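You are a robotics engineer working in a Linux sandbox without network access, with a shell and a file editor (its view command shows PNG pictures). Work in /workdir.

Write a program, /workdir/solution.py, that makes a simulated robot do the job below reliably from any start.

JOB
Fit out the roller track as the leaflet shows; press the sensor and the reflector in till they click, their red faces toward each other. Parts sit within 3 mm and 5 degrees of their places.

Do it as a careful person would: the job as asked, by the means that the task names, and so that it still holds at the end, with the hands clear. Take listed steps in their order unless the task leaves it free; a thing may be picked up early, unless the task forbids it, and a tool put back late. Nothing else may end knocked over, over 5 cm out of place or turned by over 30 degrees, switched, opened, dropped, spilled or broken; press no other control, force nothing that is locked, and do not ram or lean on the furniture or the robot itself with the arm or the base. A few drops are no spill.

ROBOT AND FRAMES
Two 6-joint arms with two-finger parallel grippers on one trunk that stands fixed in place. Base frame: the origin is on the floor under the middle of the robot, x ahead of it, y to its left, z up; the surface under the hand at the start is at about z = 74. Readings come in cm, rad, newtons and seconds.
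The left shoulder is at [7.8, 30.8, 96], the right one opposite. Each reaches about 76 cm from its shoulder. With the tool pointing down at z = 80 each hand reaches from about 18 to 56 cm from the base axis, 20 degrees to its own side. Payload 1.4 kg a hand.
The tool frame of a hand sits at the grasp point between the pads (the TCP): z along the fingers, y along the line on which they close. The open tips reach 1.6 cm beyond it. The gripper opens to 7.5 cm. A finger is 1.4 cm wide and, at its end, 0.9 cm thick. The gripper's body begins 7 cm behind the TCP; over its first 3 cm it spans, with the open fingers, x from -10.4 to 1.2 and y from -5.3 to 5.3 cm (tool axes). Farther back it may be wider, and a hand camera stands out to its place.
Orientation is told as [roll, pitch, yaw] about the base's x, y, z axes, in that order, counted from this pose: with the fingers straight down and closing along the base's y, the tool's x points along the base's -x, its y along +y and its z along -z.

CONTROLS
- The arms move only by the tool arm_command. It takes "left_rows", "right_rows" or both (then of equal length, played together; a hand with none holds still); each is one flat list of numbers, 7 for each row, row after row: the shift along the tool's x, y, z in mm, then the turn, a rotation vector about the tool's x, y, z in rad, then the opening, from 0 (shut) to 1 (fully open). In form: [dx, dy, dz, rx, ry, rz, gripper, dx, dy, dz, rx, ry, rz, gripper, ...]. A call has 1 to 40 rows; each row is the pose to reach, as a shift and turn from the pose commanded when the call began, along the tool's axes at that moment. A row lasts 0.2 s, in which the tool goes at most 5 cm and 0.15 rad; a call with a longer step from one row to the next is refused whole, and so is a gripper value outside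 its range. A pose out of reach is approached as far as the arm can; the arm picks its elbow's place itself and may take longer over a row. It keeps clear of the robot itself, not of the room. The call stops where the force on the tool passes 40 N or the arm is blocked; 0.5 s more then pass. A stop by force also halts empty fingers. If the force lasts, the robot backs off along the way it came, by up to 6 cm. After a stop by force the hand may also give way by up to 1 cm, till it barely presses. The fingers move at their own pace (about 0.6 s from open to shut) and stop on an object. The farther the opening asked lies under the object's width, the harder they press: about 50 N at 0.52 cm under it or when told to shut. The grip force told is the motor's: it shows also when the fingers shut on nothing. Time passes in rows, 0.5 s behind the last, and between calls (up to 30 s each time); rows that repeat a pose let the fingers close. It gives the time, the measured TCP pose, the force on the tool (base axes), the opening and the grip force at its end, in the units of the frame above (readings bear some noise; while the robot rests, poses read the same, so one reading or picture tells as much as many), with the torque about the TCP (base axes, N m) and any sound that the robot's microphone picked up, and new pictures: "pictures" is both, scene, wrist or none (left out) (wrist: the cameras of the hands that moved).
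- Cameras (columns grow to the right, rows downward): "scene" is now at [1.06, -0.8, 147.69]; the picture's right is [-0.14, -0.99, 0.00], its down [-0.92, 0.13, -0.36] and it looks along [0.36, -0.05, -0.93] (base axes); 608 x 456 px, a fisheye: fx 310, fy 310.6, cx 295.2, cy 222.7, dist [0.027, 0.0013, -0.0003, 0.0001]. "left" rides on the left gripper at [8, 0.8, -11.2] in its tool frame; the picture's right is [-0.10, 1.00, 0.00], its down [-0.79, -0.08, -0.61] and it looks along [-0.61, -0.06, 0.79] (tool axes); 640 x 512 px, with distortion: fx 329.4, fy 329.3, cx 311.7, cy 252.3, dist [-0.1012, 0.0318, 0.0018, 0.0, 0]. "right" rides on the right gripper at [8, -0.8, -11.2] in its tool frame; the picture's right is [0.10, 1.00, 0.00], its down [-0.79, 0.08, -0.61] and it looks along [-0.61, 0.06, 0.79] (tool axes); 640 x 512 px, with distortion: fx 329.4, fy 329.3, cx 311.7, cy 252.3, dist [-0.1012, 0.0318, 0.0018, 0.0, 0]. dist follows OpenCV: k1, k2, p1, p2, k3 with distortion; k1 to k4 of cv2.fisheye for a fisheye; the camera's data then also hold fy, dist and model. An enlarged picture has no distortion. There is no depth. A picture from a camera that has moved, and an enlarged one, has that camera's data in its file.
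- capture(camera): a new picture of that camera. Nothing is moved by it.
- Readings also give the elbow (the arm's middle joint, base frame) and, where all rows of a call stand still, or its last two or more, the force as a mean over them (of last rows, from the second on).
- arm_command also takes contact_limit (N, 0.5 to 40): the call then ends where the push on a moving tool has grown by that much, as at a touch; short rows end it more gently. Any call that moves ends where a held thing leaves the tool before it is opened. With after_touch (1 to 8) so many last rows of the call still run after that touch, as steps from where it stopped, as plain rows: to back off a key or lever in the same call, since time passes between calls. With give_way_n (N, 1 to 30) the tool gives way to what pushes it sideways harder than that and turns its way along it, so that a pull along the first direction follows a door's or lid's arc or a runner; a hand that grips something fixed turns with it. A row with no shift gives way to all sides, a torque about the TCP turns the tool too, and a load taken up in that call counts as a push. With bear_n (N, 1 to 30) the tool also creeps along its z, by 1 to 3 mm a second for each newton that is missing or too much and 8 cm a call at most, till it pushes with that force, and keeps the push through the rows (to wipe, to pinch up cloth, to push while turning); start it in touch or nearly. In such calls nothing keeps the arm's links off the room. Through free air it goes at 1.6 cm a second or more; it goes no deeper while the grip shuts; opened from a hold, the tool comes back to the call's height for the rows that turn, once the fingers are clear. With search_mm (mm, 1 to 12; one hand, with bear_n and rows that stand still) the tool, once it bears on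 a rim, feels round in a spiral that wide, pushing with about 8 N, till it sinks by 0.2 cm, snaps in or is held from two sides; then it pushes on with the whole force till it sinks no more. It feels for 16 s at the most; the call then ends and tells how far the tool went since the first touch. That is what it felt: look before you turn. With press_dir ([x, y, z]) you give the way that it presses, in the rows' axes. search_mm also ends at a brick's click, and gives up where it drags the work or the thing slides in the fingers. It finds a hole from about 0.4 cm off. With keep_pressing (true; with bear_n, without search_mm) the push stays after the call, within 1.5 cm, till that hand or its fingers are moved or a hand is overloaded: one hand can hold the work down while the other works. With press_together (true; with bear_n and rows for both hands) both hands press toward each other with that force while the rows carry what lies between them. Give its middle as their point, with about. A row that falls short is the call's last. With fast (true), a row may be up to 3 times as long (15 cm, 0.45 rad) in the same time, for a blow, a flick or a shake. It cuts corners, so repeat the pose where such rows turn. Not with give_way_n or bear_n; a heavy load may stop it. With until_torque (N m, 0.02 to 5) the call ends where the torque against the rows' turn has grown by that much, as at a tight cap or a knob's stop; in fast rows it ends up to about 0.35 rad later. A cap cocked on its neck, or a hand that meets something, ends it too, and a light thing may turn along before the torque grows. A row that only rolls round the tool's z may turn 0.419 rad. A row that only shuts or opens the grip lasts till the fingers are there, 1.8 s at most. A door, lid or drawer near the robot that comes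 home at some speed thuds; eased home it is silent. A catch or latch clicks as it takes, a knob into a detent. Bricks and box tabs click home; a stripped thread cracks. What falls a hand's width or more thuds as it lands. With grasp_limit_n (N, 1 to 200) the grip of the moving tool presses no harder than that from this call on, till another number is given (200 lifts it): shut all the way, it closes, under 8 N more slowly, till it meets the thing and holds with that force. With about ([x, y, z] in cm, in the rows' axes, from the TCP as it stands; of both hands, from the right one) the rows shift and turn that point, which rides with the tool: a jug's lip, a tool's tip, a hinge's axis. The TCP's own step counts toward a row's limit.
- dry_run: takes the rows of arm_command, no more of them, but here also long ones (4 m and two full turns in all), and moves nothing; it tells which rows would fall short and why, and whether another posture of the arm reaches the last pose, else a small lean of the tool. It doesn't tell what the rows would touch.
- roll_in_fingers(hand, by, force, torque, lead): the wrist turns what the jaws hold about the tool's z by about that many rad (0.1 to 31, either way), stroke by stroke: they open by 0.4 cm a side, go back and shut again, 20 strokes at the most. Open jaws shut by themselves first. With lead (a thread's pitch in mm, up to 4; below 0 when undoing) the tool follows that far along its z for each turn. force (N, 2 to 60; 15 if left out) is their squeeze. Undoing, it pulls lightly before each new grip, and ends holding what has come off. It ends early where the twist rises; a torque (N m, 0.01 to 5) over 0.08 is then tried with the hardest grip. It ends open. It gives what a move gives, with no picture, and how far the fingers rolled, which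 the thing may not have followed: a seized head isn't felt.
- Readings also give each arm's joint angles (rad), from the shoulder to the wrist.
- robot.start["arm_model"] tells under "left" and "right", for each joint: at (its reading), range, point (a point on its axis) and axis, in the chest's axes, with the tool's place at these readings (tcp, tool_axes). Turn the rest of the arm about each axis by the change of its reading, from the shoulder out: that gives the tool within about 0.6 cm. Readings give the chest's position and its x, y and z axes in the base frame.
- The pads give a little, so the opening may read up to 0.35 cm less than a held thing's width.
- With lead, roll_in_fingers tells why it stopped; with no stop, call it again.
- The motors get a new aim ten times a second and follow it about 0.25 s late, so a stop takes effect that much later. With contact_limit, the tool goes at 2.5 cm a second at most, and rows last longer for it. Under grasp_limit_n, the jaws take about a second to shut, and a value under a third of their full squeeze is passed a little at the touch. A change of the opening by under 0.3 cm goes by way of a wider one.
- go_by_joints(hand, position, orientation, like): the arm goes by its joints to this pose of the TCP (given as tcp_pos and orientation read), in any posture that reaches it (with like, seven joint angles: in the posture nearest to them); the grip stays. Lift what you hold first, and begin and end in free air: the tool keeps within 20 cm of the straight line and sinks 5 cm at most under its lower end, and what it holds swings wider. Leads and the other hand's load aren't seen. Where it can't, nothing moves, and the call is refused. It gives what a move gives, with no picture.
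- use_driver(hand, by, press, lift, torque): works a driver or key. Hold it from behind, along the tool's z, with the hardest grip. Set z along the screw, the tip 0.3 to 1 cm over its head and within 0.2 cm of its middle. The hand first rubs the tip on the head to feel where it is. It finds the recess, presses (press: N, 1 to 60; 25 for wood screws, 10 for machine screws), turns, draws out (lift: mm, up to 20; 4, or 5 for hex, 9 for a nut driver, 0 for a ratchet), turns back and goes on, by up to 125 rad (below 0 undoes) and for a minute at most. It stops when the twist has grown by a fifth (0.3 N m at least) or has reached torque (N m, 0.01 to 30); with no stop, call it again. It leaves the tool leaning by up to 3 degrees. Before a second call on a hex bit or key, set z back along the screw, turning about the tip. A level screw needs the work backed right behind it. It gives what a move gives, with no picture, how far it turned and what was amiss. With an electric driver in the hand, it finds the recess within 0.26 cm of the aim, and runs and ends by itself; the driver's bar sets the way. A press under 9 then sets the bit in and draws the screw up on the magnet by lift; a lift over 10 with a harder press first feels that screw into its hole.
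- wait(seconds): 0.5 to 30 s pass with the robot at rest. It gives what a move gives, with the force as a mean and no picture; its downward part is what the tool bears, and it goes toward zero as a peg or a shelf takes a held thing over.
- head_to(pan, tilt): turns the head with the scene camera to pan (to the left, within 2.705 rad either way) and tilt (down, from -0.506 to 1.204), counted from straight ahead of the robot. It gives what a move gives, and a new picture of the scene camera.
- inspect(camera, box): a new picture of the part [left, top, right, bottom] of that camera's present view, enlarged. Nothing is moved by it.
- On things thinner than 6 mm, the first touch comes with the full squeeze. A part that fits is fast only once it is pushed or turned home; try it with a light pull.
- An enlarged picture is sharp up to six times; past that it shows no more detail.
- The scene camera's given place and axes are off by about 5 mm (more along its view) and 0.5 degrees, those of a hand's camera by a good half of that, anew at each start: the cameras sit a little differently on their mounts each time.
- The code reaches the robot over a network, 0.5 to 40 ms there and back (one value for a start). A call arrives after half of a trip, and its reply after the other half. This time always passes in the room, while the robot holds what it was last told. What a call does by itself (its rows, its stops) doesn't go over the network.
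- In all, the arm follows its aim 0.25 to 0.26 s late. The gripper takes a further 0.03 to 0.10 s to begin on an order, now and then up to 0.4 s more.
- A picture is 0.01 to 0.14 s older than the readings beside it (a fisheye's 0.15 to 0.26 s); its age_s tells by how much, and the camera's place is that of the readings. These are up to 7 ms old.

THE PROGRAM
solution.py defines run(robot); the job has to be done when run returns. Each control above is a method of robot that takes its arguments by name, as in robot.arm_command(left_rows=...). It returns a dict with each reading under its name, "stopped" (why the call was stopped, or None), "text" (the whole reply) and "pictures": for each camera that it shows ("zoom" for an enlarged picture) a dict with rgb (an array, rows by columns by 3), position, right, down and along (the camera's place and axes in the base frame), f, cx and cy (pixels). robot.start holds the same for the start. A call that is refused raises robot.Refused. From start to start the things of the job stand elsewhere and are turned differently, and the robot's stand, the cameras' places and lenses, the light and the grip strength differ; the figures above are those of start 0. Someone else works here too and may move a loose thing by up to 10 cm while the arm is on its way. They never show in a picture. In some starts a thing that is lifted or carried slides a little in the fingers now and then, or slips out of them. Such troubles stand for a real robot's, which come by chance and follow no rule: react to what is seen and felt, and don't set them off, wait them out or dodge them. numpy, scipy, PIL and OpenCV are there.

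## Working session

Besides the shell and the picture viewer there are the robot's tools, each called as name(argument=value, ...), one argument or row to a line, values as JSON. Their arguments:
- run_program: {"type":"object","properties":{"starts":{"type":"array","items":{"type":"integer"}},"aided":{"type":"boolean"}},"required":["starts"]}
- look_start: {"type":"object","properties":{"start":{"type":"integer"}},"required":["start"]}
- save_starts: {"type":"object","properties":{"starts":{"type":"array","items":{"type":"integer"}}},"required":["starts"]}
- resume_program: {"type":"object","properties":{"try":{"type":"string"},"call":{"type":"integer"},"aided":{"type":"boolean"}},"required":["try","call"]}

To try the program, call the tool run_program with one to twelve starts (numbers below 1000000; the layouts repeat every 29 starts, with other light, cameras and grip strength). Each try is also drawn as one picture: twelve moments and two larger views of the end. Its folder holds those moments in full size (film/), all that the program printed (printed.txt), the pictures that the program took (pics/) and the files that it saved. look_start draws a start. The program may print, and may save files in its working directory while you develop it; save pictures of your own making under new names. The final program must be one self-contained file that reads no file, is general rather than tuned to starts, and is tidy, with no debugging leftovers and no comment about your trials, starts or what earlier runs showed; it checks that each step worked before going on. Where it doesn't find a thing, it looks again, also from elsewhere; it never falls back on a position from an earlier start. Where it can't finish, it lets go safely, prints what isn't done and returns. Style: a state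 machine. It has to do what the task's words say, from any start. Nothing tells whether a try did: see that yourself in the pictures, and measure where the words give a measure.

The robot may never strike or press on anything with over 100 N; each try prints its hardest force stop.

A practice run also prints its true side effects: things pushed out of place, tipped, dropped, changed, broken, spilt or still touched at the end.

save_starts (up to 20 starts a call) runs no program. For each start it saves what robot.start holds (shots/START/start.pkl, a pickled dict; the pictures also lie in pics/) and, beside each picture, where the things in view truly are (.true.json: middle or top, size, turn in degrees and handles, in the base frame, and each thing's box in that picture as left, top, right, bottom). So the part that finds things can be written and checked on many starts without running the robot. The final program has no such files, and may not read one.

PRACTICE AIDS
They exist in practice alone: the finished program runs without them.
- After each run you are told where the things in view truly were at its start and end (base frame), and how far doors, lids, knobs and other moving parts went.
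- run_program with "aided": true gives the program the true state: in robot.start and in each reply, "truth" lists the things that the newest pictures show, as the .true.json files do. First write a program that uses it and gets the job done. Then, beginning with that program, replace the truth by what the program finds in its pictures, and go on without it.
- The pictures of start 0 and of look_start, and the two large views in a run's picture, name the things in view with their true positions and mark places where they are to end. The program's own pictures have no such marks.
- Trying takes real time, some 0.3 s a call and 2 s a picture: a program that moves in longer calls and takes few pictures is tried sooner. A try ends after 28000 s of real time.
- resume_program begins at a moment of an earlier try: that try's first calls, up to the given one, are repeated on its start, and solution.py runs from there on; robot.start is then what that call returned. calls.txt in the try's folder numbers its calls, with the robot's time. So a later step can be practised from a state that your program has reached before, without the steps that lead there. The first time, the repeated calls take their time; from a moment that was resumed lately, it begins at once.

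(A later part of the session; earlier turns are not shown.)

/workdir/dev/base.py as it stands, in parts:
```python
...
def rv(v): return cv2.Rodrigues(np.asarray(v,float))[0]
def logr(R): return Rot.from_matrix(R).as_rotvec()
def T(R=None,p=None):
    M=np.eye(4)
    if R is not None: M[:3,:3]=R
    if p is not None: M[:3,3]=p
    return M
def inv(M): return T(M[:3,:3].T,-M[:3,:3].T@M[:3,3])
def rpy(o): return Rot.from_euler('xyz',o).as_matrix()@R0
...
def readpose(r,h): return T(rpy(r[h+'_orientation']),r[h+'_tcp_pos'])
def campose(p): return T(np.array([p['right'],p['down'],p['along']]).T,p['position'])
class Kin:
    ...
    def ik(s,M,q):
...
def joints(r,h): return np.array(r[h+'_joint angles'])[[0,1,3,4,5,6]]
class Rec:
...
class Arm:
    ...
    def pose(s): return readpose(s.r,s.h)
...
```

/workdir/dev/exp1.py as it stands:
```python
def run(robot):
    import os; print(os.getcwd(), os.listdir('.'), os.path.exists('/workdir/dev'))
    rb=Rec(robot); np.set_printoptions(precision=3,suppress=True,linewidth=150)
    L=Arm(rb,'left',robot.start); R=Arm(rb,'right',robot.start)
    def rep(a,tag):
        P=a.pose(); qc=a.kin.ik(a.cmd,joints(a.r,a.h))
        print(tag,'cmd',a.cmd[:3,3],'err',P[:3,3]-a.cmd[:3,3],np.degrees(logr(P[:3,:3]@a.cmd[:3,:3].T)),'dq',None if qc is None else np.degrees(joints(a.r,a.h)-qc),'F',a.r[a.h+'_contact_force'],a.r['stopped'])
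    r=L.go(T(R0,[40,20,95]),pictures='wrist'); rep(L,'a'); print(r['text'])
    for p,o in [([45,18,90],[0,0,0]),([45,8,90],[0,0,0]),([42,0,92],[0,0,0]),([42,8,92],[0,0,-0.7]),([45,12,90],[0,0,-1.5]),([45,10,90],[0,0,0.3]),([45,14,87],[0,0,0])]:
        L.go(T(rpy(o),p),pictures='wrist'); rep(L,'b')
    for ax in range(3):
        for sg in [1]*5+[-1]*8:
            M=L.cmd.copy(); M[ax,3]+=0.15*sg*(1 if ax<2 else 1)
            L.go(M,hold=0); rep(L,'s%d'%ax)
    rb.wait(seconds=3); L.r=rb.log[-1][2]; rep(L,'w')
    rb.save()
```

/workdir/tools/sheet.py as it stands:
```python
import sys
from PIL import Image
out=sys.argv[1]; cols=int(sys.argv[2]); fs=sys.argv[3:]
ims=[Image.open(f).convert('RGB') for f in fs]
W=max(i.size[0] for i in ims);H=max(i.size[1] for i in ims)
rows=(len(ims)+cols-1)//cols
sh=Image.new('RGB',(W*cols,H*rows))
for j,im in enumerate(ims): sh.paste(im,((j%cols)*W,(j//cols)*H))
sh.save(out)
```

View /workdir/pics/a.png

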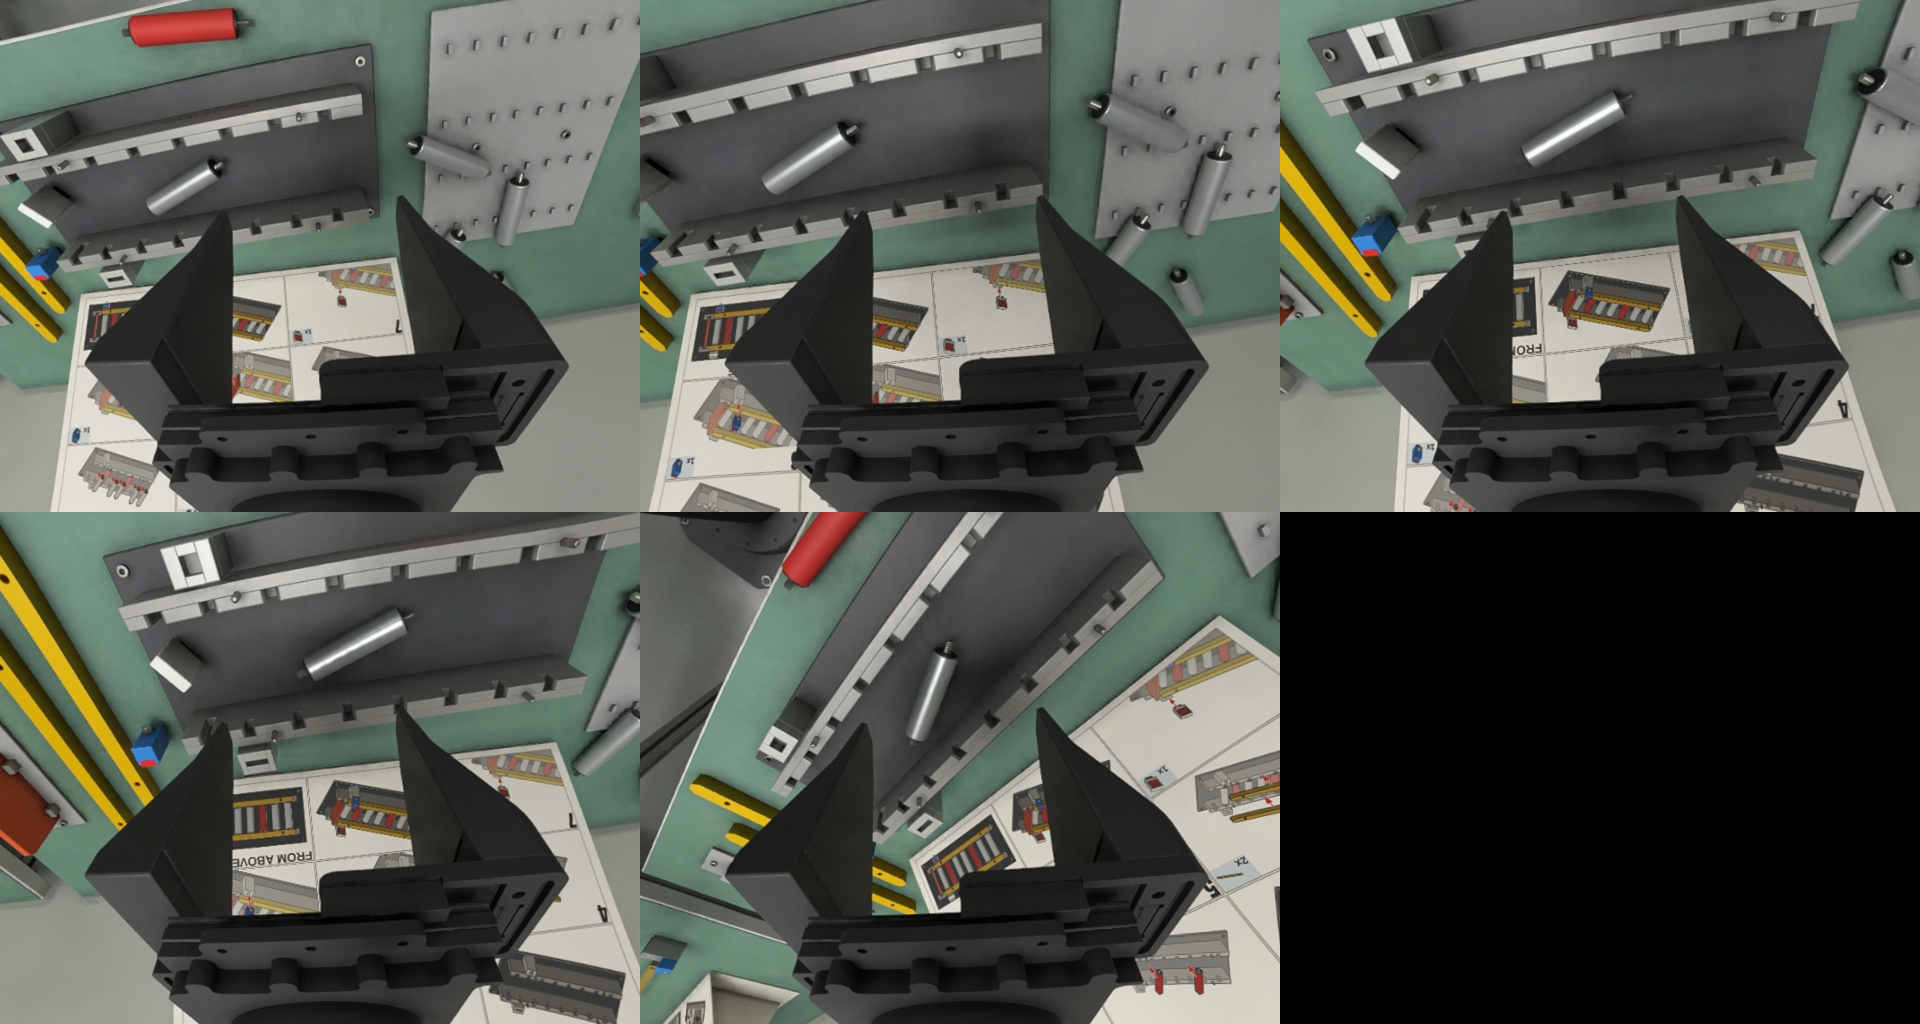

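```bash
cd /workdir; cat > dev/util.py <<'EOF'
import sys; sys.path.insert(0,'/workdir/dev')
import json,glob,numpy as np,cv2,pickle
from base import *
np.set_printoptions(precision=3,suppress=True,linewidth=160)
def loadpic(fn):
    p=json.load(open(fn.replace('.png','.json'))); p['rgb']=cv2.imread(fn)[:,:,::-1].copy(); return p
def proj(p,X,C=None):
    C=campose(p) if C is None else C
    Y=(np.asarray(X,float)-C[:3,3])@C[:3,:3]
    x,y=Y[...,0]/Y[...,2],Y[...,1]/Y[...,2]
    m=p.get('model'); r2=x*x+y*y
    if m=='fisheye':
        k=p['dist']; r=np.sqrt(r2)+1e-12; t=np.arctan2(r*np.abs(Y[...,2]),Y[...,2]); s=t*(1+k[0]*t**2+k[1]*t**4+k[2]*t**6+k[3]*t**8)/r; x,y=x*s,y*s
    elif m=='radial':
        k=p['dist']; s=1+k[0]*r2+k[1]*r2*r2+k[4]*r2**3
        x,y=x*s+2*k[2]*x*y+k[3]*(r2+2*x*x),y*s+k[2]*(r2+2*y*y)+2*k[3]*x*y
    return np.stack([p['f']*x+p['cx'],p.get('fy',p['f'])*y+p['cy']],-1)
def ray(p,uv,C=None):
    C=campose(p) if C is None else C
    uv=np.asarray(uv,float).reshape(-1,1,2); K=np.array([[p['f'],0,p['cx']],[0,p.get('fy',p['f']),p['cy']],[0,0,1]])
    m=p.get('model')
    if m=='fisheye': n=cv2.fisheye.undistortPoints(uv,K,np.array(p['dist'],float))
    elif m=='radial': n=cv2.undistortPointsIter(uv,K,np.array(p['dist'],float),None,None,(3,40,1e-9))
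    else: n=cv2.undistortPoints(uv,K,None)
    return np.c_[n.reshape(-1,2),np.ones(len(n))]@C[:3,:3].T
def onz(p,uv,z,C=None):
    C=campose(p) if C is None else C
    d=ray(p,uv,C); return C[:3,3]+d*((z-C[2,3])/d[:,2:])
def ortho(p,z,x0,x1,y0,y1,s,C=None):
    xs=np.arange(x1,x0,-1/s); ys=np.arange(y1,y0,-1/s)
    X=np.stack(np.broadcast_arrays(xs[:,None],ys[None],z),-1)
    uv=proj(p,X,C).astype(np.float32)
    return cv2.remap(p['rgb'],uv[...,0],uv[...,1],cv2.INTER_CUBIC)
def save(fn,rgb): cv2.imwrite('/workdir/pics/'+fn,np.ascontiguousarray(rgb[:,:,::-1]))
def crop(rgb,x0,y0,x1,y1,s,grid=0):
    im=cv2.resize(rgb[y0:y1,x0:x1],None,fx=s,fy=s,interpolation=cv2.INTER_CUBIC)
    if grid:
        for x in range((x0//grid+1)*grid,x1,grid):
            X=int((x-x0+.5)*s); cv2.line(im,(X,0),(X,8),(255,255,0)); cv2.putText(im,str(x),(X-12,20),0,0.35,(255,255,0))
        for y in range((y0//grid+1)*grid,y1,grid):
            Y=int((y-y0+.5)*s); cv2.line(im,(0,Y),(8,Y),(255,255,0)); cv2.putText(im,str(y),(10,Y+4),0,0.35,(255,255,0))
    return im
EOF
python3 - <<'EOF'
import sys; sys.path.insert(0,'/workdir/dev')
from util import *
d='runs/004_start1/pics/'
a=loadpic(d+'007_zoom.png'); b=loadpic(d+'008_zoom.png'); c=loadpic(d+'012_zoom.png')
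def height(p,bot,top,z0):
    B=onz(p,bot,z0)[0]; zs=np.arange(74,84,0.01); e=[np.linalg.norm(proj(p,[B[0],B[1],z])-top) for z in zs]; return B,zs[np.argmin(e)],min(e)
print('plate',onz(a,[[81,435],[191,89]],74.8),onz(b,[[440,528],[432,155]],74.8))
print('bolts',onz(a,[[110,408]],75.1),onz(b,[[412,494],[409,168]],75.1))
print('near rail L',height(a,[139,370],[121,320],74.8))
print('near rail R',height(b,[392,455],[404,403],74.8))
print('far rail L',height(a,[204,164],[187,109],74.8))
print('far rail R',height(b,[391,230],[402,170],74.8))
print('sensor post',height(b,[219,497],[220,440],74.8),height(b,[287,502],[294,445],74.8))
for z in [79.3,79.8]:
  print(z,'pins',onz(a,[[301,104],[243,316]],z),onz(b,[[226,142],[211,365]],z))
  print('notches',onz(a,[[258,110],[347,117],[435,124],[524,131]],z),onz(b,[[87,146],[178,153],[270,160],[353,166]],z))
  print('rail',onz(a,[[187,109],[195,81],[121,320],[128,290]],z),onz(b,[[402,170],[400,143],[404,403],[403,367]],z))
EOF
```

```text
plate [[36.209 27.34  74.8  ]
 [53.762 27.313 74.8  ]] [[36.255 -9.392 74.8  ]
 [53.78  -9.431 74.8  ]]
bolts [[37.359 26.372 75.1  ]] [[37.407 -8.258 75.1  ]
 [52.774 -8.322 75.1  ]]
near rail L (array([39.297, 25.731, 74.8  ]), np.float64(79.16000000000264), np.float64(1.9717974217583816))
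near rail R (array([39.106, -7.496, 74.8  ]), np.float64(79.45000000000279), np.float64(0.6296776641316671))
far rail L (array([49.681, 25.595, 74.8  ]), np.float64(79.35000000000274), np.float64(0.5133867315546318))
far rail R (array([49.632, -7.513, 74.8  ]), np.float64(79.72000000000293), np.float64(1.1629867274920886))
sensor post (array([36.646, -0.505, 74.8  ]), np.float64(79.95000000000304), np.float64(4.615585449613778)) (array([36.712, -3.256, 74.8  ]), np.float64(79.97000000000305), np.float64(2.0932119646058767))
79.3 pins [[50.478 20.554 79.3  ]
 [39.938 20.629 79.3  ]] [[50.584  0.177 79.3  ]
 [40.039  0.201 79.3  ]]
notches [[49.968 22.421 79.3  ]
 [49.995 18.333 79.3  ]
 [50.018 14.315 79.3  ]
 [50.044 10.277 79.3  ]] [[49.778  6.237 79.3  ]
 [49.813  2.236 79.3  ]
 [49.852 -1.784 79.3  ]
 [49.903 -5.39  79.3  ]]
rail [[49.705 25.635 79.3  ]
 [51.236 25.672 79.3  ]
 [39.264 25.615 79.3  ]
 [40.628 25.717 79.3  ]] [[49.91  -7.51  79.3  ]
 [51.285 -7.435 79.3  ]
 [39.184 -7.486 79.3  ]
 [40.71  -7.462 79.3  ]]
79.8 pins [[50.15  20.416 79.8  ]
 [39.684 20.49  79.8  ]] [[50.255  0.181 79.8  ]
 [39.784  0.206 79.8  ]]
notches [[49.644 22.269 79.8  ]
 [49.67  18.21  79.8  ]
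 [49.692 14.22  79.8  ]
 [49.719 10.211 79.8  ]] [[49.454  6.199 79.8  ]
 [49.489  2.226 79.8  ]
 [49.528 -1.765 79.8  ]
 [49.579 -5.346 79.8  ]]
rail [[49.382 25.461 79.8  ]
 [50.902 25.498 79.8  ]
 [39.014 25.441 79.8  ]
 [40.369 25.542 79.8  ]] [[49.586 -7.451 79.8  ]
 [50.951 -7.377 79.8  ]
 [38.935 -7.428 79.8  ]
 [40.451 -7.404 79.8  ]]
```

```bash
cd /workdir; cat >> dev/util.py <<'EOF'
class Rig:
    def __init__(s,robot):
        s.rb=Rec(robot); s.L=Arm(s.rb,'left',robot.start); s.R=Arm(s.rb,'right',robot.start)
        s.cam={c:robot.start['pictures'][c] for c in ['left','right','scene']}
        s.mount={h:inv(readpose(robot.start,h))@campose(s.cam[h]) for h in ['left','right']}
    def head(s,pan,tilt):
        s.cam['scene']=s.rb.head_to(pan=pan,tilt=tilt)['pictures']['scene']
    def zoom(s,c,X,half):
        C=None if c=='scene' else (s.L if c=='left' else s.R).pose()@s.mount[c]
        u,v=proj(s.cam[c],np.array(X,float),C); H,W=s.cam[c]['rgb'].shape[:2]
        u=np.clip(u,half,W-half); v=np.clip(v,half,H-half)
        r=s.rb.inspect(camera=c,box=[int(u-half),int(v-half),int(u+half),int(v+half)]); return r['pictures']['zoom']
    def go(s,a,p,o,**k):
        M=T(rpy(o),p); q=a.kin.ik(M,joints(a.r,a.h))
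        if q is None: print('unreachable',p,o); return
        r=a.go(M,**k); print(a.h,p,o,r[a.h+'_tcp_pos'],r['stopped']); return r
EOF
cat > solution.py <<'EOF'
import sys; sys.path.insert(0,'/workdir/dev')
from util import *
def run(robot):
    g=Rig(robot); L,R=g.L,g.R
    g.head(0.1,0.9)
    g.go(L,[45,21,95],[0,0,0]); g.go(L,[46,21,84],[0,-0.2,0],pictures='wrist')
    g.zoom('left',[40,21,79.4],70); g.zoom('left',[50,21,79.4],70)
    g.go(L,[40,21,84],[0,-0.5,0],pictures='wrist')
    g.zoom('left',[40,21,79.4],70); g.zoom('left',[50,21,79.4],70)
    g.go(L,[45,30,95],[0,0,0]); g.go(L,[45,34,81],[0,0,-1.0],pictures='wrist')
    g.zoom('left',[47.1,34.2,75.7],120)
    g.go(L,[30,45,98],[0,0,0])
    g.go(R,[42,-10,96],[0,0,0]); g.go(R,[43,-2,85],[0,0,0],pictures='wrist')
    g.zoom('right',[38,-2,80],70); g.zoom('right',[52,-2,80],70); g.zoom('right',[43.7,-6.1,77],70); g.zoom('right',[50.6,-12.1,76],70)
    g.go(R,[43,-5,88],[0,0,1.3],pictures='wrist')
    g.zoom('right',[38,-2,80],70); g.zoom('right',[52,-2,80],70); g.zoom('right',[43.7,-6.1,77],70); g.zoom('right',[50.6,-12.1,76],70)
    g.go(R,[48,-12,84],[0,-0.3,0],pictures='wrist')
    g.zoom('right',[50.6,-12.1,76],70); g.zoom('right',[45.8,-16.5,76],90)
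    g.go(R,[48,-12,90],[0,-0.3,0]); g.go(R,[48,-25,90],[0,0,-1.2],pictures='wrist')
    g.zoom('right',[54.7,-29.8,77],120); g.zoom('right',[50.6,-12.1,76],70)
    g.go(R,[35,-10,105],[0,0,0])
    for o,w in [([0,0,0],1),([0,0,1.5],1),([1.3,0,1.5],1),([0,-1.3,0],1),([0,-1.3,0],0.3),([1.3,-1.3,0],0)]:
        p=[35,-10,105] if abs(o[0])+abs(o[1])<0.1 else [45,-10,115]
        r=g.go(R,p,o,g=w)
        if r: g.zoom('scene',(R.pose()@[-2,0,-6,1])[:3],95)
    g.rb.save()
EOF
```

```text
(no output)
```

run_program(
  starts=[1],
  aided=true,
)

```text
start 1: the program ran to its end; ended at 38 s after 36 calls; force stops 0; side effects: none; picture: runs/006_start1/film.png
truly, at the start (base frame, cm): steel roller middle [45.3, 7.3, 75.9], turned -160.0 degrees; steel roller middle [60.6, 34.5, 75.5], turned -110.0 degrees; brake roller middle [40.1, 55.9, 75.1], turned 97.0 degrees; steel roller middle [47.1, 34.2, 75.7], turned -28.0 degrees; steel roller middle [69.6, 45.1, 75.1], turned 122.0 degrees; brake roller middle [32.2, 12.3, 75.1], turned -7.0 degrees; steel roller middle [55.0, 42.1, 75.7], turned 89.0 degrees; side guide middle [45.8, -16.5, 74.9], turned 0.0 degrees; side guide middle [51.4, -21.6, 74.9], turned 0.0 degrees; end stop middle [54.7, -29.8, 77.6], turned -90.0 degrees; light sensor middle [50.6, -12.1, 76.1], turned -94.0 degrees; reflector middle [43.7, -6.1, 77.2], turned 30.0 degrees; blanking block middle [28.5, -55.0, 75.7], turned -90.0 degrees; solenoid valve middle [18.5, -55.0, 76.3], turned -90.0 degrees; solenoid valve middle [38.5, -59.0, 76.3], turned -90.0 degrees; solenoid valve middle [28.5, -63.0, 76.3], turned -90.0 degrees
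truly, at the end (base frame, cm): steel roller middle [45.3, 7.3, 75.9], turned -160.0 degrees; steel roller middle [60.6, 34.5, 75.5], turned -110.0 degrees; brake roller middle [40.1, 55.9, 75.1], turned 97.0 degrees; steel roller middle [47.1, 34.2, 75.7], turned -28.0 degrees; steel roller middle [69.6, 45.1, 75.1], turned 122.0 degrees; brake roller middle [32.2, 12.3, 75.1], turned -7.0 degrees; steel roller middle [55.0, 42.1, 75.7], turned 89.0 degrees; side guide middle [45.8, -16.5, 74.9], turned 0.0 degrees; side guide middle [51.4, -21.6, 74.9], turned 0.0 degrees; end stop middle [54.7, -29.8, 77.6], turned -90.0 degrees; light sensor middle [50.6, -12.1, 76.1], turned -94.0 degrees; reflector middle [43.7, -6.1, 77.2], turned 30.0 degrees; pallet box middle [40.5, 65.6, 75.8], turned -90.0 degrees; pallet box middle [40.5, 70.8, 75.8], turned -90.0 degrees; pallet box middle [40.5, 76.0, 75.8], turned -90.0 degrees; pallet tray middle [47.7, 76.0, 76.7], turned -90.0 degrees
left [45, 21, 95] [0, 0, 0] [44.86, 20.82, 94.95] None
left [46, 21, 84] [0, -0.2, 0] [45.86, 20.89, 83.77] None
left [40, 21, 84] [0, -0.5, 0] [39.95, 21.01, 84.04] None
left [45, 30, 95] [0, 0, 0] [45.0, 29.94, 95.0] None
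left [45, 34, 81] [0, 0, -1.0] [45.13, 33.85, 81.51] None
left [30, 45, 98] [0, 0, 0] [30.17, 44.98, 97.73] None
right [42, -10, 96] [0, 0, 0] [42.13, -10.19, 96.05] None
right [43, -2, 85] [0, 0, 0] [43.04, -2.16, 85.45] None
right [43, -5, 88] [0, 0, 1.3] [43.1, -5.16, 87.74] None
right [48, -12, 84] [0, -0.3, 0] [47.94, -11.97, 83.69] None
right [48, -12, 90] [0, -0.3, 0] [47.81, -12.0, 89.5] None
right [48, -25, 90] [0, 0, -1.2] [48.03, -24.89, 90.08] None
unreachable [35, -10, 105] [0, 0, 0]
unreachable [35, -10, 105] [0, 0, 0]
unreachable [35, -10, 105] [0, 0, 1.5]
unreachable [45, -10, 115] [1.3, 0, 1.5]
right [45, -10, 115] [0, -1.3, 0] [45.16, -10.28, 114.78] None
right [45, -10, 115] [0, -1.3, 0] [45.14, -10.23, 114.77] None
right [45, -10, 115] [1.3, -1.3, 0] [44.86, -10.05, 114.85] None
```

```bash
cd /workdir; p=runs/006_start1/pics; ls $p/*.png | xargs -n1 basename | tr '\n' ' '; z=($(ls $p/*zoom.png)); python3 tools/sheet.py pics/a.png 3 ${z[@]:0:9};  python3 tools/sheet.py pics/b.png 3 ${z[@]:9:8} ${z[17]}; python3 -c "
from PIL import Image
for n in 'ab':
    i=Image.open(f'/workdir/pics/{n}.png'); print(i.size); i.resize((1500,int(i.size[1]*1500/i.size[0])),Image.LANCZOS).save(f'/workdir/pics/{n}.png')"
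```

```text
000_left.png 000_right.png 000_scene.png 001_scene.png 003_left.png 004_zoom.png 005_zoom.png 006_left.png 008_zoom.png 009_zoom.png 011_left.png 012_zoom.png 016_right.png 017_zoom.png 018_zoom.png 019_zoom.png 020_zoom.png 021_right.png 023_zoom.png 024_zoom.png 025_zoom.png 026_zoom.png 027_right.png 028_zoom.png 029_zoom.png 031_right.png 033_zoom.png 034_zoom.png 036_zoom.png 039_zoom.png 041_zoom.png (1920, 1536)
(1920, 1824)
```

View /workdir/pics/a.png

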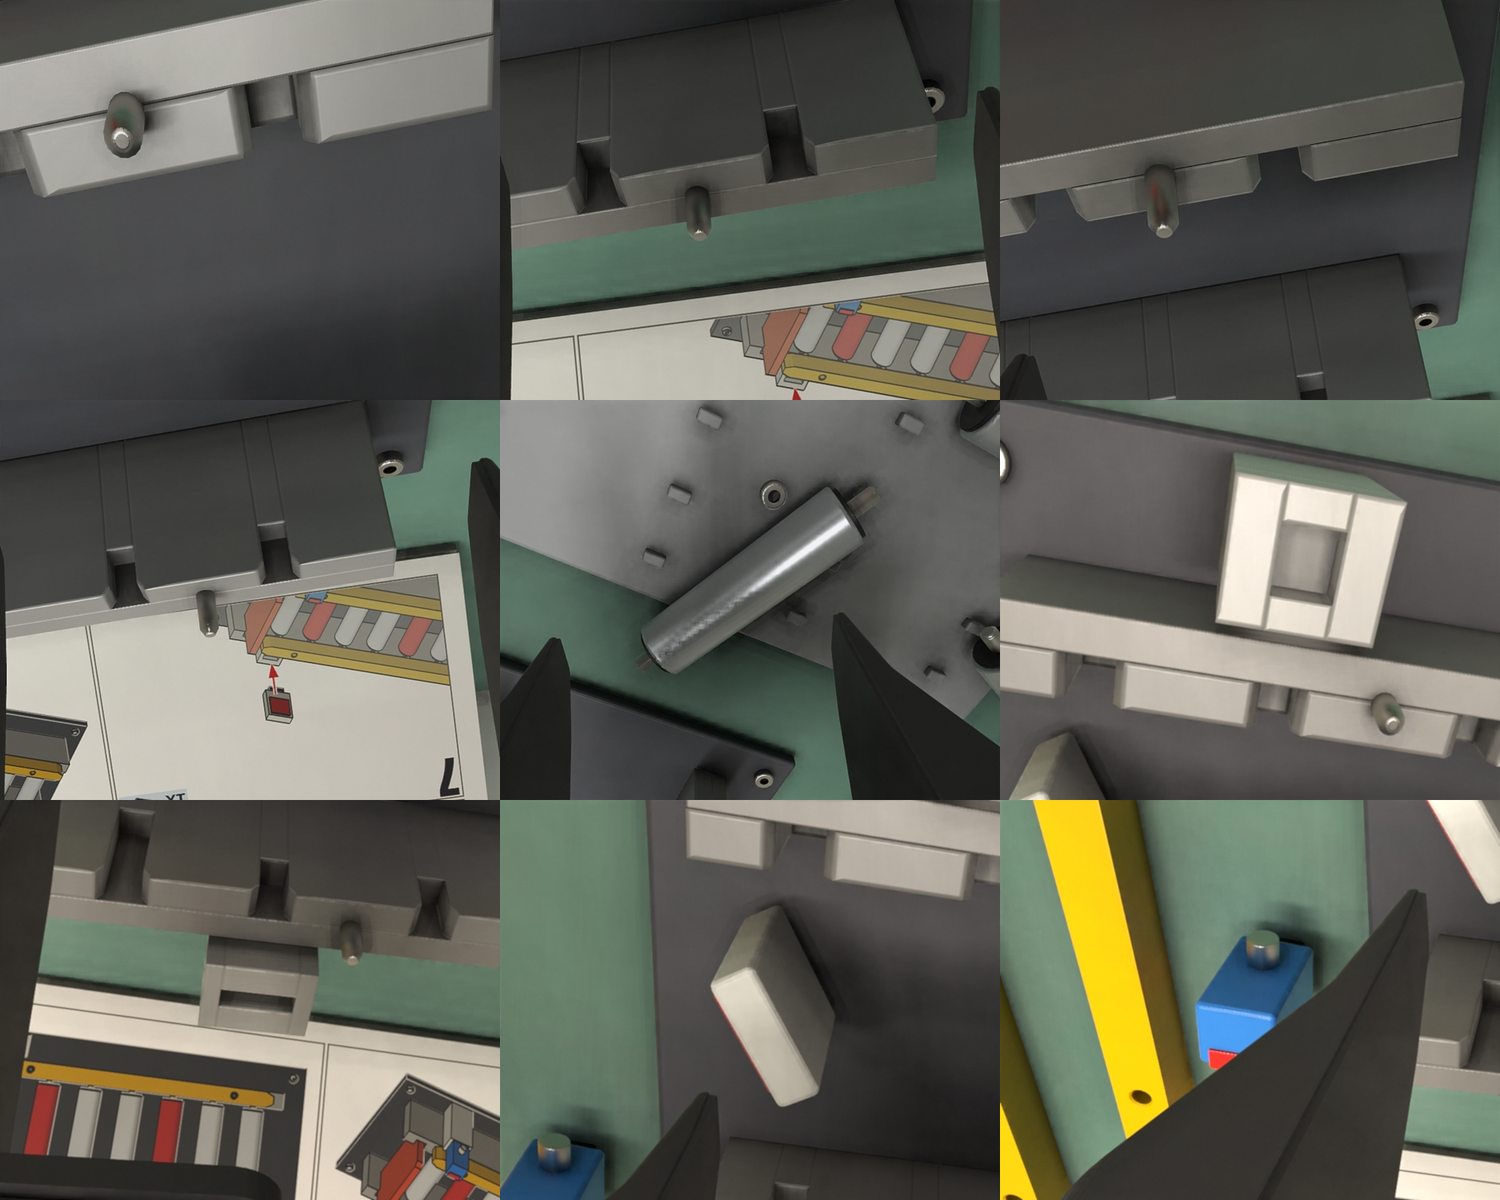

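View /workdir/pics/b.png

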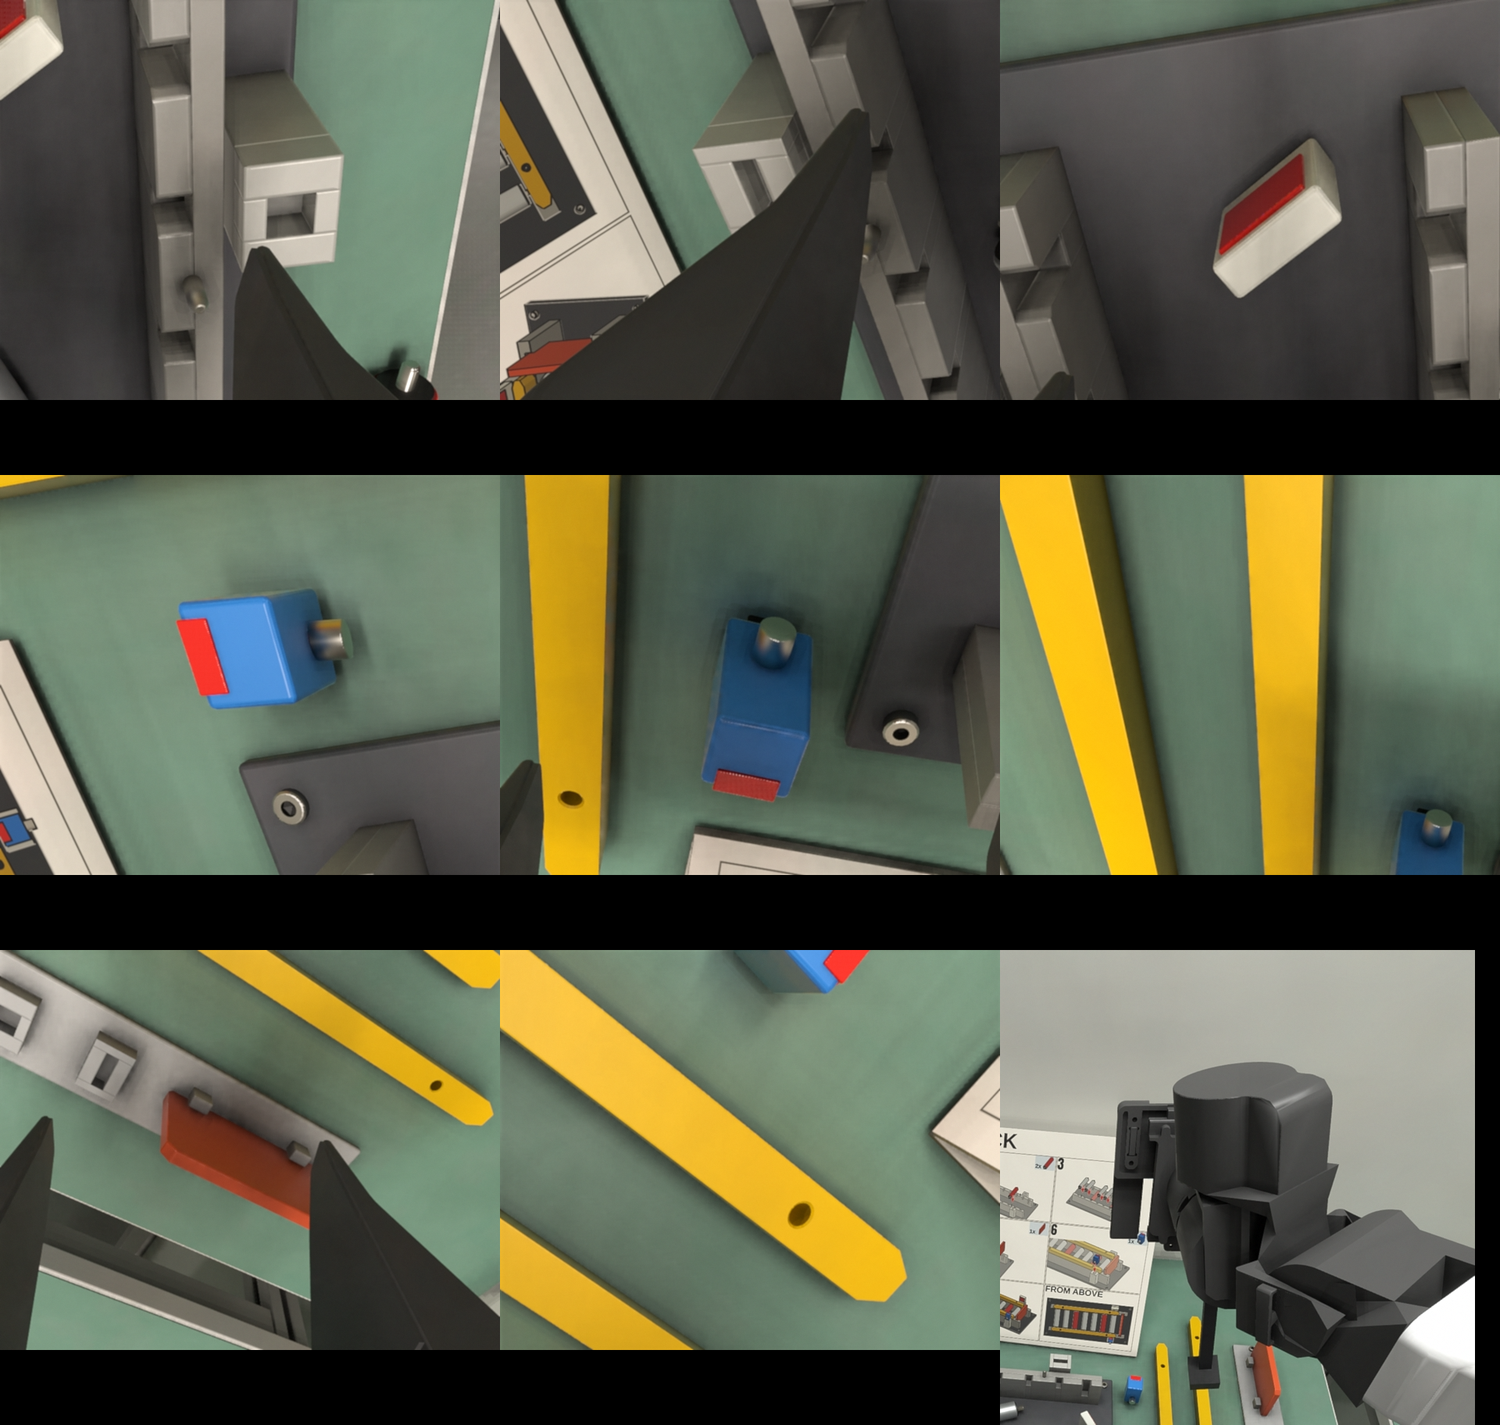

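```bash
cd /workdir; cat > dev/fit0.py <<'EOF'
from util import *
from scipy.spatial import ConvexHull
class Solid:
    def __init__(s,V):
        s.V=V=np.asarray(V,float); H=ConvexHull(V)
        s.planes=H.equations[np.unique(np.round(H.equations,5),axis=0,return_index=True)[1]]
        E=[]
        for i,tri in enumerate(H.simplices):
            for k,j in enumerate(H.neighbors[i]):
                n1,n2=H.equations[i,:3],H.equations[j,:3]
                if j>i and n1@n2<0.9999:
                    a,b=sorted(np.delete(tri,k)); E.append((a,b,n1,n2))
        s.E=E
    def inside(s,P,m=0): return (P@s.planes[:,:3].T+s.planes[:,3]).max(-1)<m
    def hides(s,c,P,m=-0.03):
        a=s.planes[:,:3]@c+s.planes[:,3]-m; b=P@s.planes[:,:3].T+s.planes[:,3]-m
        t=a/np.where(np.abs(a-b)<1e-9,1e-9,a-b)
        t0=np.where((a>0)&(b<=0),t,0).max(1); t1=np.where((a<=0)&(b>0),t,1).min(1)
        return (t0<t1)&~((a>0)&(b>0)).any(1)
def box(x0,x1,y0,y1,z0,z1): return [[x,y,z] for x in(x0,x1) for y in(y0,y1) for z in(z0,z1)]
def disc(x,y,z,r,n=16): return [[x+r*np.cos(a),y+r*np.sin(a),z] for a in np.arange(n)*2*np.pi/n]
class Shape:
    def __init__(s,Vs,ds=0.4):
        s.solids=[Solid(V) for V in Vs]; rows=[]; off=0
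        for k,so in enumerate(s.solids):
            for a,b,n1,n2 in so.E:
                A,B=so.V[a],so.V[b]; L=np.linalg.norm(B-A); n=max(1,int(round(L/ds)))
                for t in (np.arange(n)+.5)/n: rows.append(np.r_[A+(B-A)*t,(B-A)/L,n1,n2,off+a,off+b,t,k,min(1,L/ds)])
            off+=len(so.V)
        r=np.array(rows); P,n1,n2=r[:,:3],r[:,6:9],r[:,9:12]
        def ins(Q):
            o=np.zeros(len(Q),bool)
            for k,so in enumerate(s.solids): o|=so.inside(Q)&(r[:,15]!=k)
            return o
        a,b,c=ins(P+.02*(n1-n2)),ins(P+.02*(n2-n1)),ins(P+.02*(n1+n2))
        r=r[(~a&~b&~c)|((a^b)&c)]
        s.P,s.t,s.n1,s.n2=r[:,:3],r[:,3:6],r[:,6:9],r[:,9:12]
        s.ia,s.ib,s.tt,s.k,s.w=r[:,12].astype(int),r[:,13].astype(int),r[:,14],r[:,15].astype(int),r[:,16]
        s.sharp=(s.n1*s.n2).sum(1)<0.85
    def visible(s,c):
        d=c-s.P; d/=np.linalg.norm(d,axis=1)[:,None]; a=(s.n1*d).sum(1); b=(s.n2*d).sum(1)
        i=np.nonzero(((a>0)^(b>0))|((a>0.15)&(b>0.15)&s.sharp))[0]
        for so in s.solids: i=i[~so.hides(c,s.P[i])]
        return i
def prep(p):
    if 'img' not in p: p['img']=cv2.GaussianBlur(np.sqrt(p['rgb'].astype(np.float32)+8)*16,(0,0),0.7)
    return p['img']
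def normals(p,C,P,t):
    uv=proj(p,P,C); d=proj(p,P+0.02*t,C)-uv; d/=np.linalg.norm(d,axis=1)[:,None]+1e-9
    return uv,np.c_[-d[:,1],d[:,0]]
def inview(p,C,P,m=4):
    Y=(P-C[:3,3])@C[:3,:3]; uv=proj(p,P,C); H,W=p['rgb'].shape[:2]
    ok=(Y[:,2]>1)&(np.hypot(Y[:,0],Y[:,1])<1.6*Y[:,2])&(uv[:,0]>m)&(uv[:,1]>m)&(uv[:,0]<W-1-m)&(uv[:,1]<H-1-m)
    if 'mask' in p: ok[ok]=p['mask'][uv[ok,1].astype(int),uv[ok,0].astype(int)]==0
    return ok
def edges(p,uv,n,R):
    img=prep(p); k=np.arange(-R-1,R+1.01,0.5); t=np.c_[n[:,1],-n[:,0]]; prof=0
    for o in(-1.5,0,1.5):
        Q=(uv[:,None]+k[None,:,None]*n[:,None]+o*t[:,None]).astype(np.float32)
        prof=prof+cv2.remap(img,Q[...,0],Q[...,1],cv2.INTER_CUBIC,borderMode=cv2.BORDER_REPLICATE)/3
    g=np.sqrt(((prof[:,2:]-prof[:,:-2])**2).mean(-1)); k=k[1:-1]
    pk=(g[:,1:-1]>=g[:,:-2])&(g[:,1:-1]>g[:,2:])
    sc=np.where(pk,np.sqrt(g[:,1:-1])*np.exp(-0.5*(k[1:-1]/(0.6*R))**2),0); j=sc.argmax(1)+1; i=np.arange(len(j))
    a,b,c=g[i,j-1],g[i,j],g[i,j+1]
    return k[j]+0.25*(a-c)/np.minimum(a-2*b+c,-1e-6)*(sc.max(1)>0),np.where(sc.max(1)>0,b,0)
def bump(C,x): return C@T(rv(x[3:]),x[:3])
def field(p,sig):
    img=prep(p); gx=cv2.Sobel(img,-1,1,0)/8; gy=cv2.Sobel(img,-1,0,1)/8
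    a=(gx*gx-gy*gy).mean(-1); b=(2*gx*gy).mean(-1); m=(gx*gx+gy*gy).mean(-1)
    F=np.dstack([a,b])/(m+9)[...,None]
    if 'mask' in p: F[p['mask']>0]=0
    return cv2.GaussianBlur(F,(0,0),sig)
def coarse(p,C,sh,amax=7,da=0.6):
    i=sh.visible(C[:3,3]); i=i[((sh.P[i]-C[:3,3])@C[:3,2]>2)&(sh.w[i]>.9)]; i=i[::max(1,len(i)//500)]
    P=sh.P[i]; uv,n=normals(p,C,P,sh.t[i]); o=np.c_[n[:,0]**2-n[:,1]**2,2*n[:,0]*n[:,1]]
    F=field(p,p['f']*np.radians(da)*0.6); best=(-1e9,)
    g=np.radians(np.arange(-amax,amax+.01,da))
    for rz in g[::2]:
      for rx in g:
        Cs=[bump(C,np.r_[0,0,0,rx,ry,rz]) for ry in g]; Q=np.array([proj(p,P,c) for c in Cs]).astype(np.float32)
        s=(cv2.remap(F,Q[...,0],Q[...,1],cv2.INTER_LINEAR)*o).sum((1,2)); j=s.argmax()
        if s[j]>best[0]: best=(s[j],Cs[j])
    return best[1]
def assoc(p,C,sh,R):
    i=sh.visible(C[:3,3]); i=i[inview(p,C,sh.P[i])]
    uv,n=normals(p,C,sh.P[i],sh.t[i]); d,g=edges(p,uv,n,R); ok=g>2
    return i[ok],(uv+d[:,None]*n)[ok],n[ok],(sh.w[i]*g*g/(g*g+25))[ok]
def refine(p,C,sh,Rs=(12,8,6,4,3,2,2),prior=None):
    C0=C
    for R in Rs:
        i,e,n,w=assoc(p,C,sh,R)
        for it in range(3):
            f=lambda x:((proj(p,sh.P[i],bump(C,x))-e)*n).sum(1)
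            r=f(np.zeros(6)); J=np.array([(f(x*1e-4)-r)/1e-4 for x in np.eye(6)]).T
            W=w/(1+(r/(R*0.25))**2); D=inv(C0)@C; x0=np.r_[D[:3,3],logr(D[:3,:3])]; Pm=np.diag(1/np.array([1,1,1,.1,.1,.1])**2)*R*R
            C=bump(C,-np.linalg.solve(J.T@(W[:,None]*J)+Pm,J.T@(W*r)+Pm@x0))
    return C,np.median(np.abs(r)),len(i)
def draw(p,C,sh,s=1,im=None,col=(255,0,255)):
    if im is None: im=cv2.resize(p['rgb'],None,fx=s,fy=s,interpolation=cv2.INTER_CUBIC)
    i=sh.visible(C[:3,3]); i=i[inview(p,C,sh.P[i])]
    for u,v in (proj(p,sh.P[i],C)+.5)*s-.5: cv2.circle(im,(int(u*16),int(v*16)),12,col,-1,cv2.LINE_AA,4)
    return im
TP=dict(px=8.8,py=18.4,pz=0.8,xo=5.9,xm=5.1,xi=4.3,zt=5.5,ye0=16.6,ye1=-16.6,y0=13.4,nw=0.35,nd=1.0,ch=0.2,chx=0.15,chz=0.2,ys=-14.3,sw=0.5,sd=2.5,
  pinx=5.1,piny0=11.4,piny1=-8.6,pinr=0.28,pinz1=6.2,pinz2=6.6,pinr2=0.13,
  sx=-7.2,sy=-10.6,sxw=1.25,syw=1.35,sz=6.0,shx=0.65,shy=0.55,shd=0.9,rx=7.2,ry=-10.6,rxw=1.1,ryw=1.4,rz=6.5,rhx=0.35,rhy=0.9,rhd=0.9,bx=7.7,by=17.3,br=0.43,bz=1.15)
def trackV(q):
    g=type('o',(),q); V=[box(-g.px,g.px,-g.py,g.py,0,g.pz)]
    cuts=[(g.y0-4*k,g.nw,g.nd) for k in range(7)]+[(g.ys,g.sw,g.sd)]
    for s in(-1,1):
        V.append(box(s*g.xm,s*g.xo,g.ye1,g.ye0,g.pz,g.zt))
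        hi=[g.ye0]+[y-w for y,w,d in cuts]; lo=[y+w for y,w,d in cuts]+[g.ye1]
        for k,(a,b) in enumerate(zip(lo,hi)):
            V.append(box(s*g.xi,s*g.xm,a,b,g.pz,g.zt-g.chz)+[[x,y,g.zt] for x in(s*(g.xi+g.chx),s*g.xm) for y in(a+g.ch*(k<8),b-g.ch*(k>0))])
        for y,w,d in cuts: V.append(box(s*g.xi,s*g.xm,y-w,y+w,g.pz,g.zt-d))
        for y in(g.piny0,g.piny1): V.append(disc(s*g.pinx,y,g.zt,g.pinr)+disc(s*g.pinx,y,g.pinz1,g.pinr)+disc(s*g.pinx,y,g.pinz2,g.pinr2))
        for y in(-g.by,g.by): V.append(disc(s*g.bx,y,g.pz,g.br)+disc(s*g.bx,y,g.bz,g.br))
    for x,y,a,b,z,hx,hy,hd in[(g.sx,g.sy,g.sxw,g.syw,g.sz,g.shx,g.shy,g.shd),(g.rx,g.ry,g.rxw,g.ryw,g.rz,g.rhx,g.rhy,g.rhd)]:
        V+=[box(x-a,x+a,y-b,y-hy,g.pz,z),box(x-a,x+a,y+hy,y+b,g.pz,z),box(x-a,x-hx,y-hy,y+hy,g.pz,z),box(x+hx,x+a,y-hy,y+hy,g.pz,z),box(x-hx,x+hx,y-hy,y+hy,g.pz,z-hd)]
    return V
def darkmask(p):
    m=np.zeros((512,640),np.uint8)
    for poly in [[(228,205),(236,225),(238,400),(320,395),(320,360),(414,350),(394,195),(404,192),(575,365),(500,470),(500,512),(150,512),(150,445),(80,360)],[(222,200),(230,225),(215,365),(308,365),(308,405),(388,405),(390,210),(400,210),(545,365),(480,470),(480,512),(120,512),(55,375)]][p['hand']=='right':][:1]:
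        cv2.fillPoly(m,[np.array(poly)],1)
    return cv2.dilate(m,np.ones((17,17),np.uint8))
EOF
cat > /tmp/a.py <<'EOF'
import sys; sys.path.insert(0,'/workdir/dev')
from fit0 import *
import time
sh=Shape(trackV(TP)); print(len(sh.P))
W=T(None,[45,8.95,74]); out={}; ims=[]
for fn in sorted(glob.glob('runs/005_start1/pics/0*_left.png'))[1:]+sorted(glob.glob('runs/006_start1/pics/0*_left.png'))[1:]+sorted(glob.glob('runs/006_start1/pics/0*_right.png'))[1:-1]:
    p=loadpic(fn); p['hand']='left' if 'left' in fn else 'right'; p['mask']=darkmask(p)
    C0=inv(W)@campose(p); C=coarse(p,C0,sh,6,0.75); C,e,n=refine(p,C,sh); out[fn]=C
    print(fn[5:],C[:3,3]-C0[:3,3],np.degrees(logr(C[:3,:3]@C0[:3,:3].T)),round(e,2),n); ims.append(draw(p,C,sh))
pickle.dump(out,open('dev/poses0.pkl','wb'))
save('a.png',np.vstack([np.hstack([ims[1],ims[4]]),np.hstack([ims[-3],ims[-2]])]))
EOF
time python3 /tmp/a.py
```

```text
2804
005_start1/pics/001_left.png [1.357 0.245 0.203] [ 3.345  0.307 -3.411] 0.61 1199
005_start1/pics/002_left.png [0.972 0.396 0.16 ] [ 2.949  0.035 -3.64 ] 0.66 971
005_start1/pics/003_left.png [ 0.896  0.054 -0.21 ] [ 3.663 -0.777 -3.302] 0.55 1006
005_start1/pics/005_left.png [ 1.026  0.112 -0.318] [ 3.574 -0.861 -3.219] 0.79 1015
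005_start1/pics/006_left.png [ 0.959 -0.451  0.278] [ 3.399 -1.388 -3.434] 0.52 1029
005_start1/pics/007_left.png [ 0.552 -0.785  0.382] [ 2.365 -1.825 -3.456] 0.77 873
005_start1/pics/009_left.png [ 0.673  0.145 -0.242] [ 3.532 -0.18  -3.937] 0.68 846
005_start1/pics/010_left.png [ 0.878 -0.031 -0.004] [ 3.677 -0.212 -3.915] 0.77 710
006_start1/pics/003_left.png [0.894 0.24  0.271] [ 3.762  0.349 -2.862] 0.56 514
006_start1/pics/006_left.png [0.894 0.396 0.628] [ 4.254  0.615 -1.662] 0.56 737
006_start1/pics/011_left.png [ 0.981 -0.451  0.622] [ 2.458  0.112 -3.183] 0.72 487
006_start1/pics/016_right.png [ 0.687 -0.406  0.161] [-0.689  0.393  2.938] 0.76 864
006_start1/pics/021_right.png [ 0.848 -0.132 -0.002] [ 0.187 -0.526  2.656] 0.8 688
006_start1/pics/027_right.png [ 0.302 -0.382  0.33 ] [-1.332  0.229  3.222] 0.55 356
real	0m13.548s
user	0m13.334s
sys	0m0.498s
```

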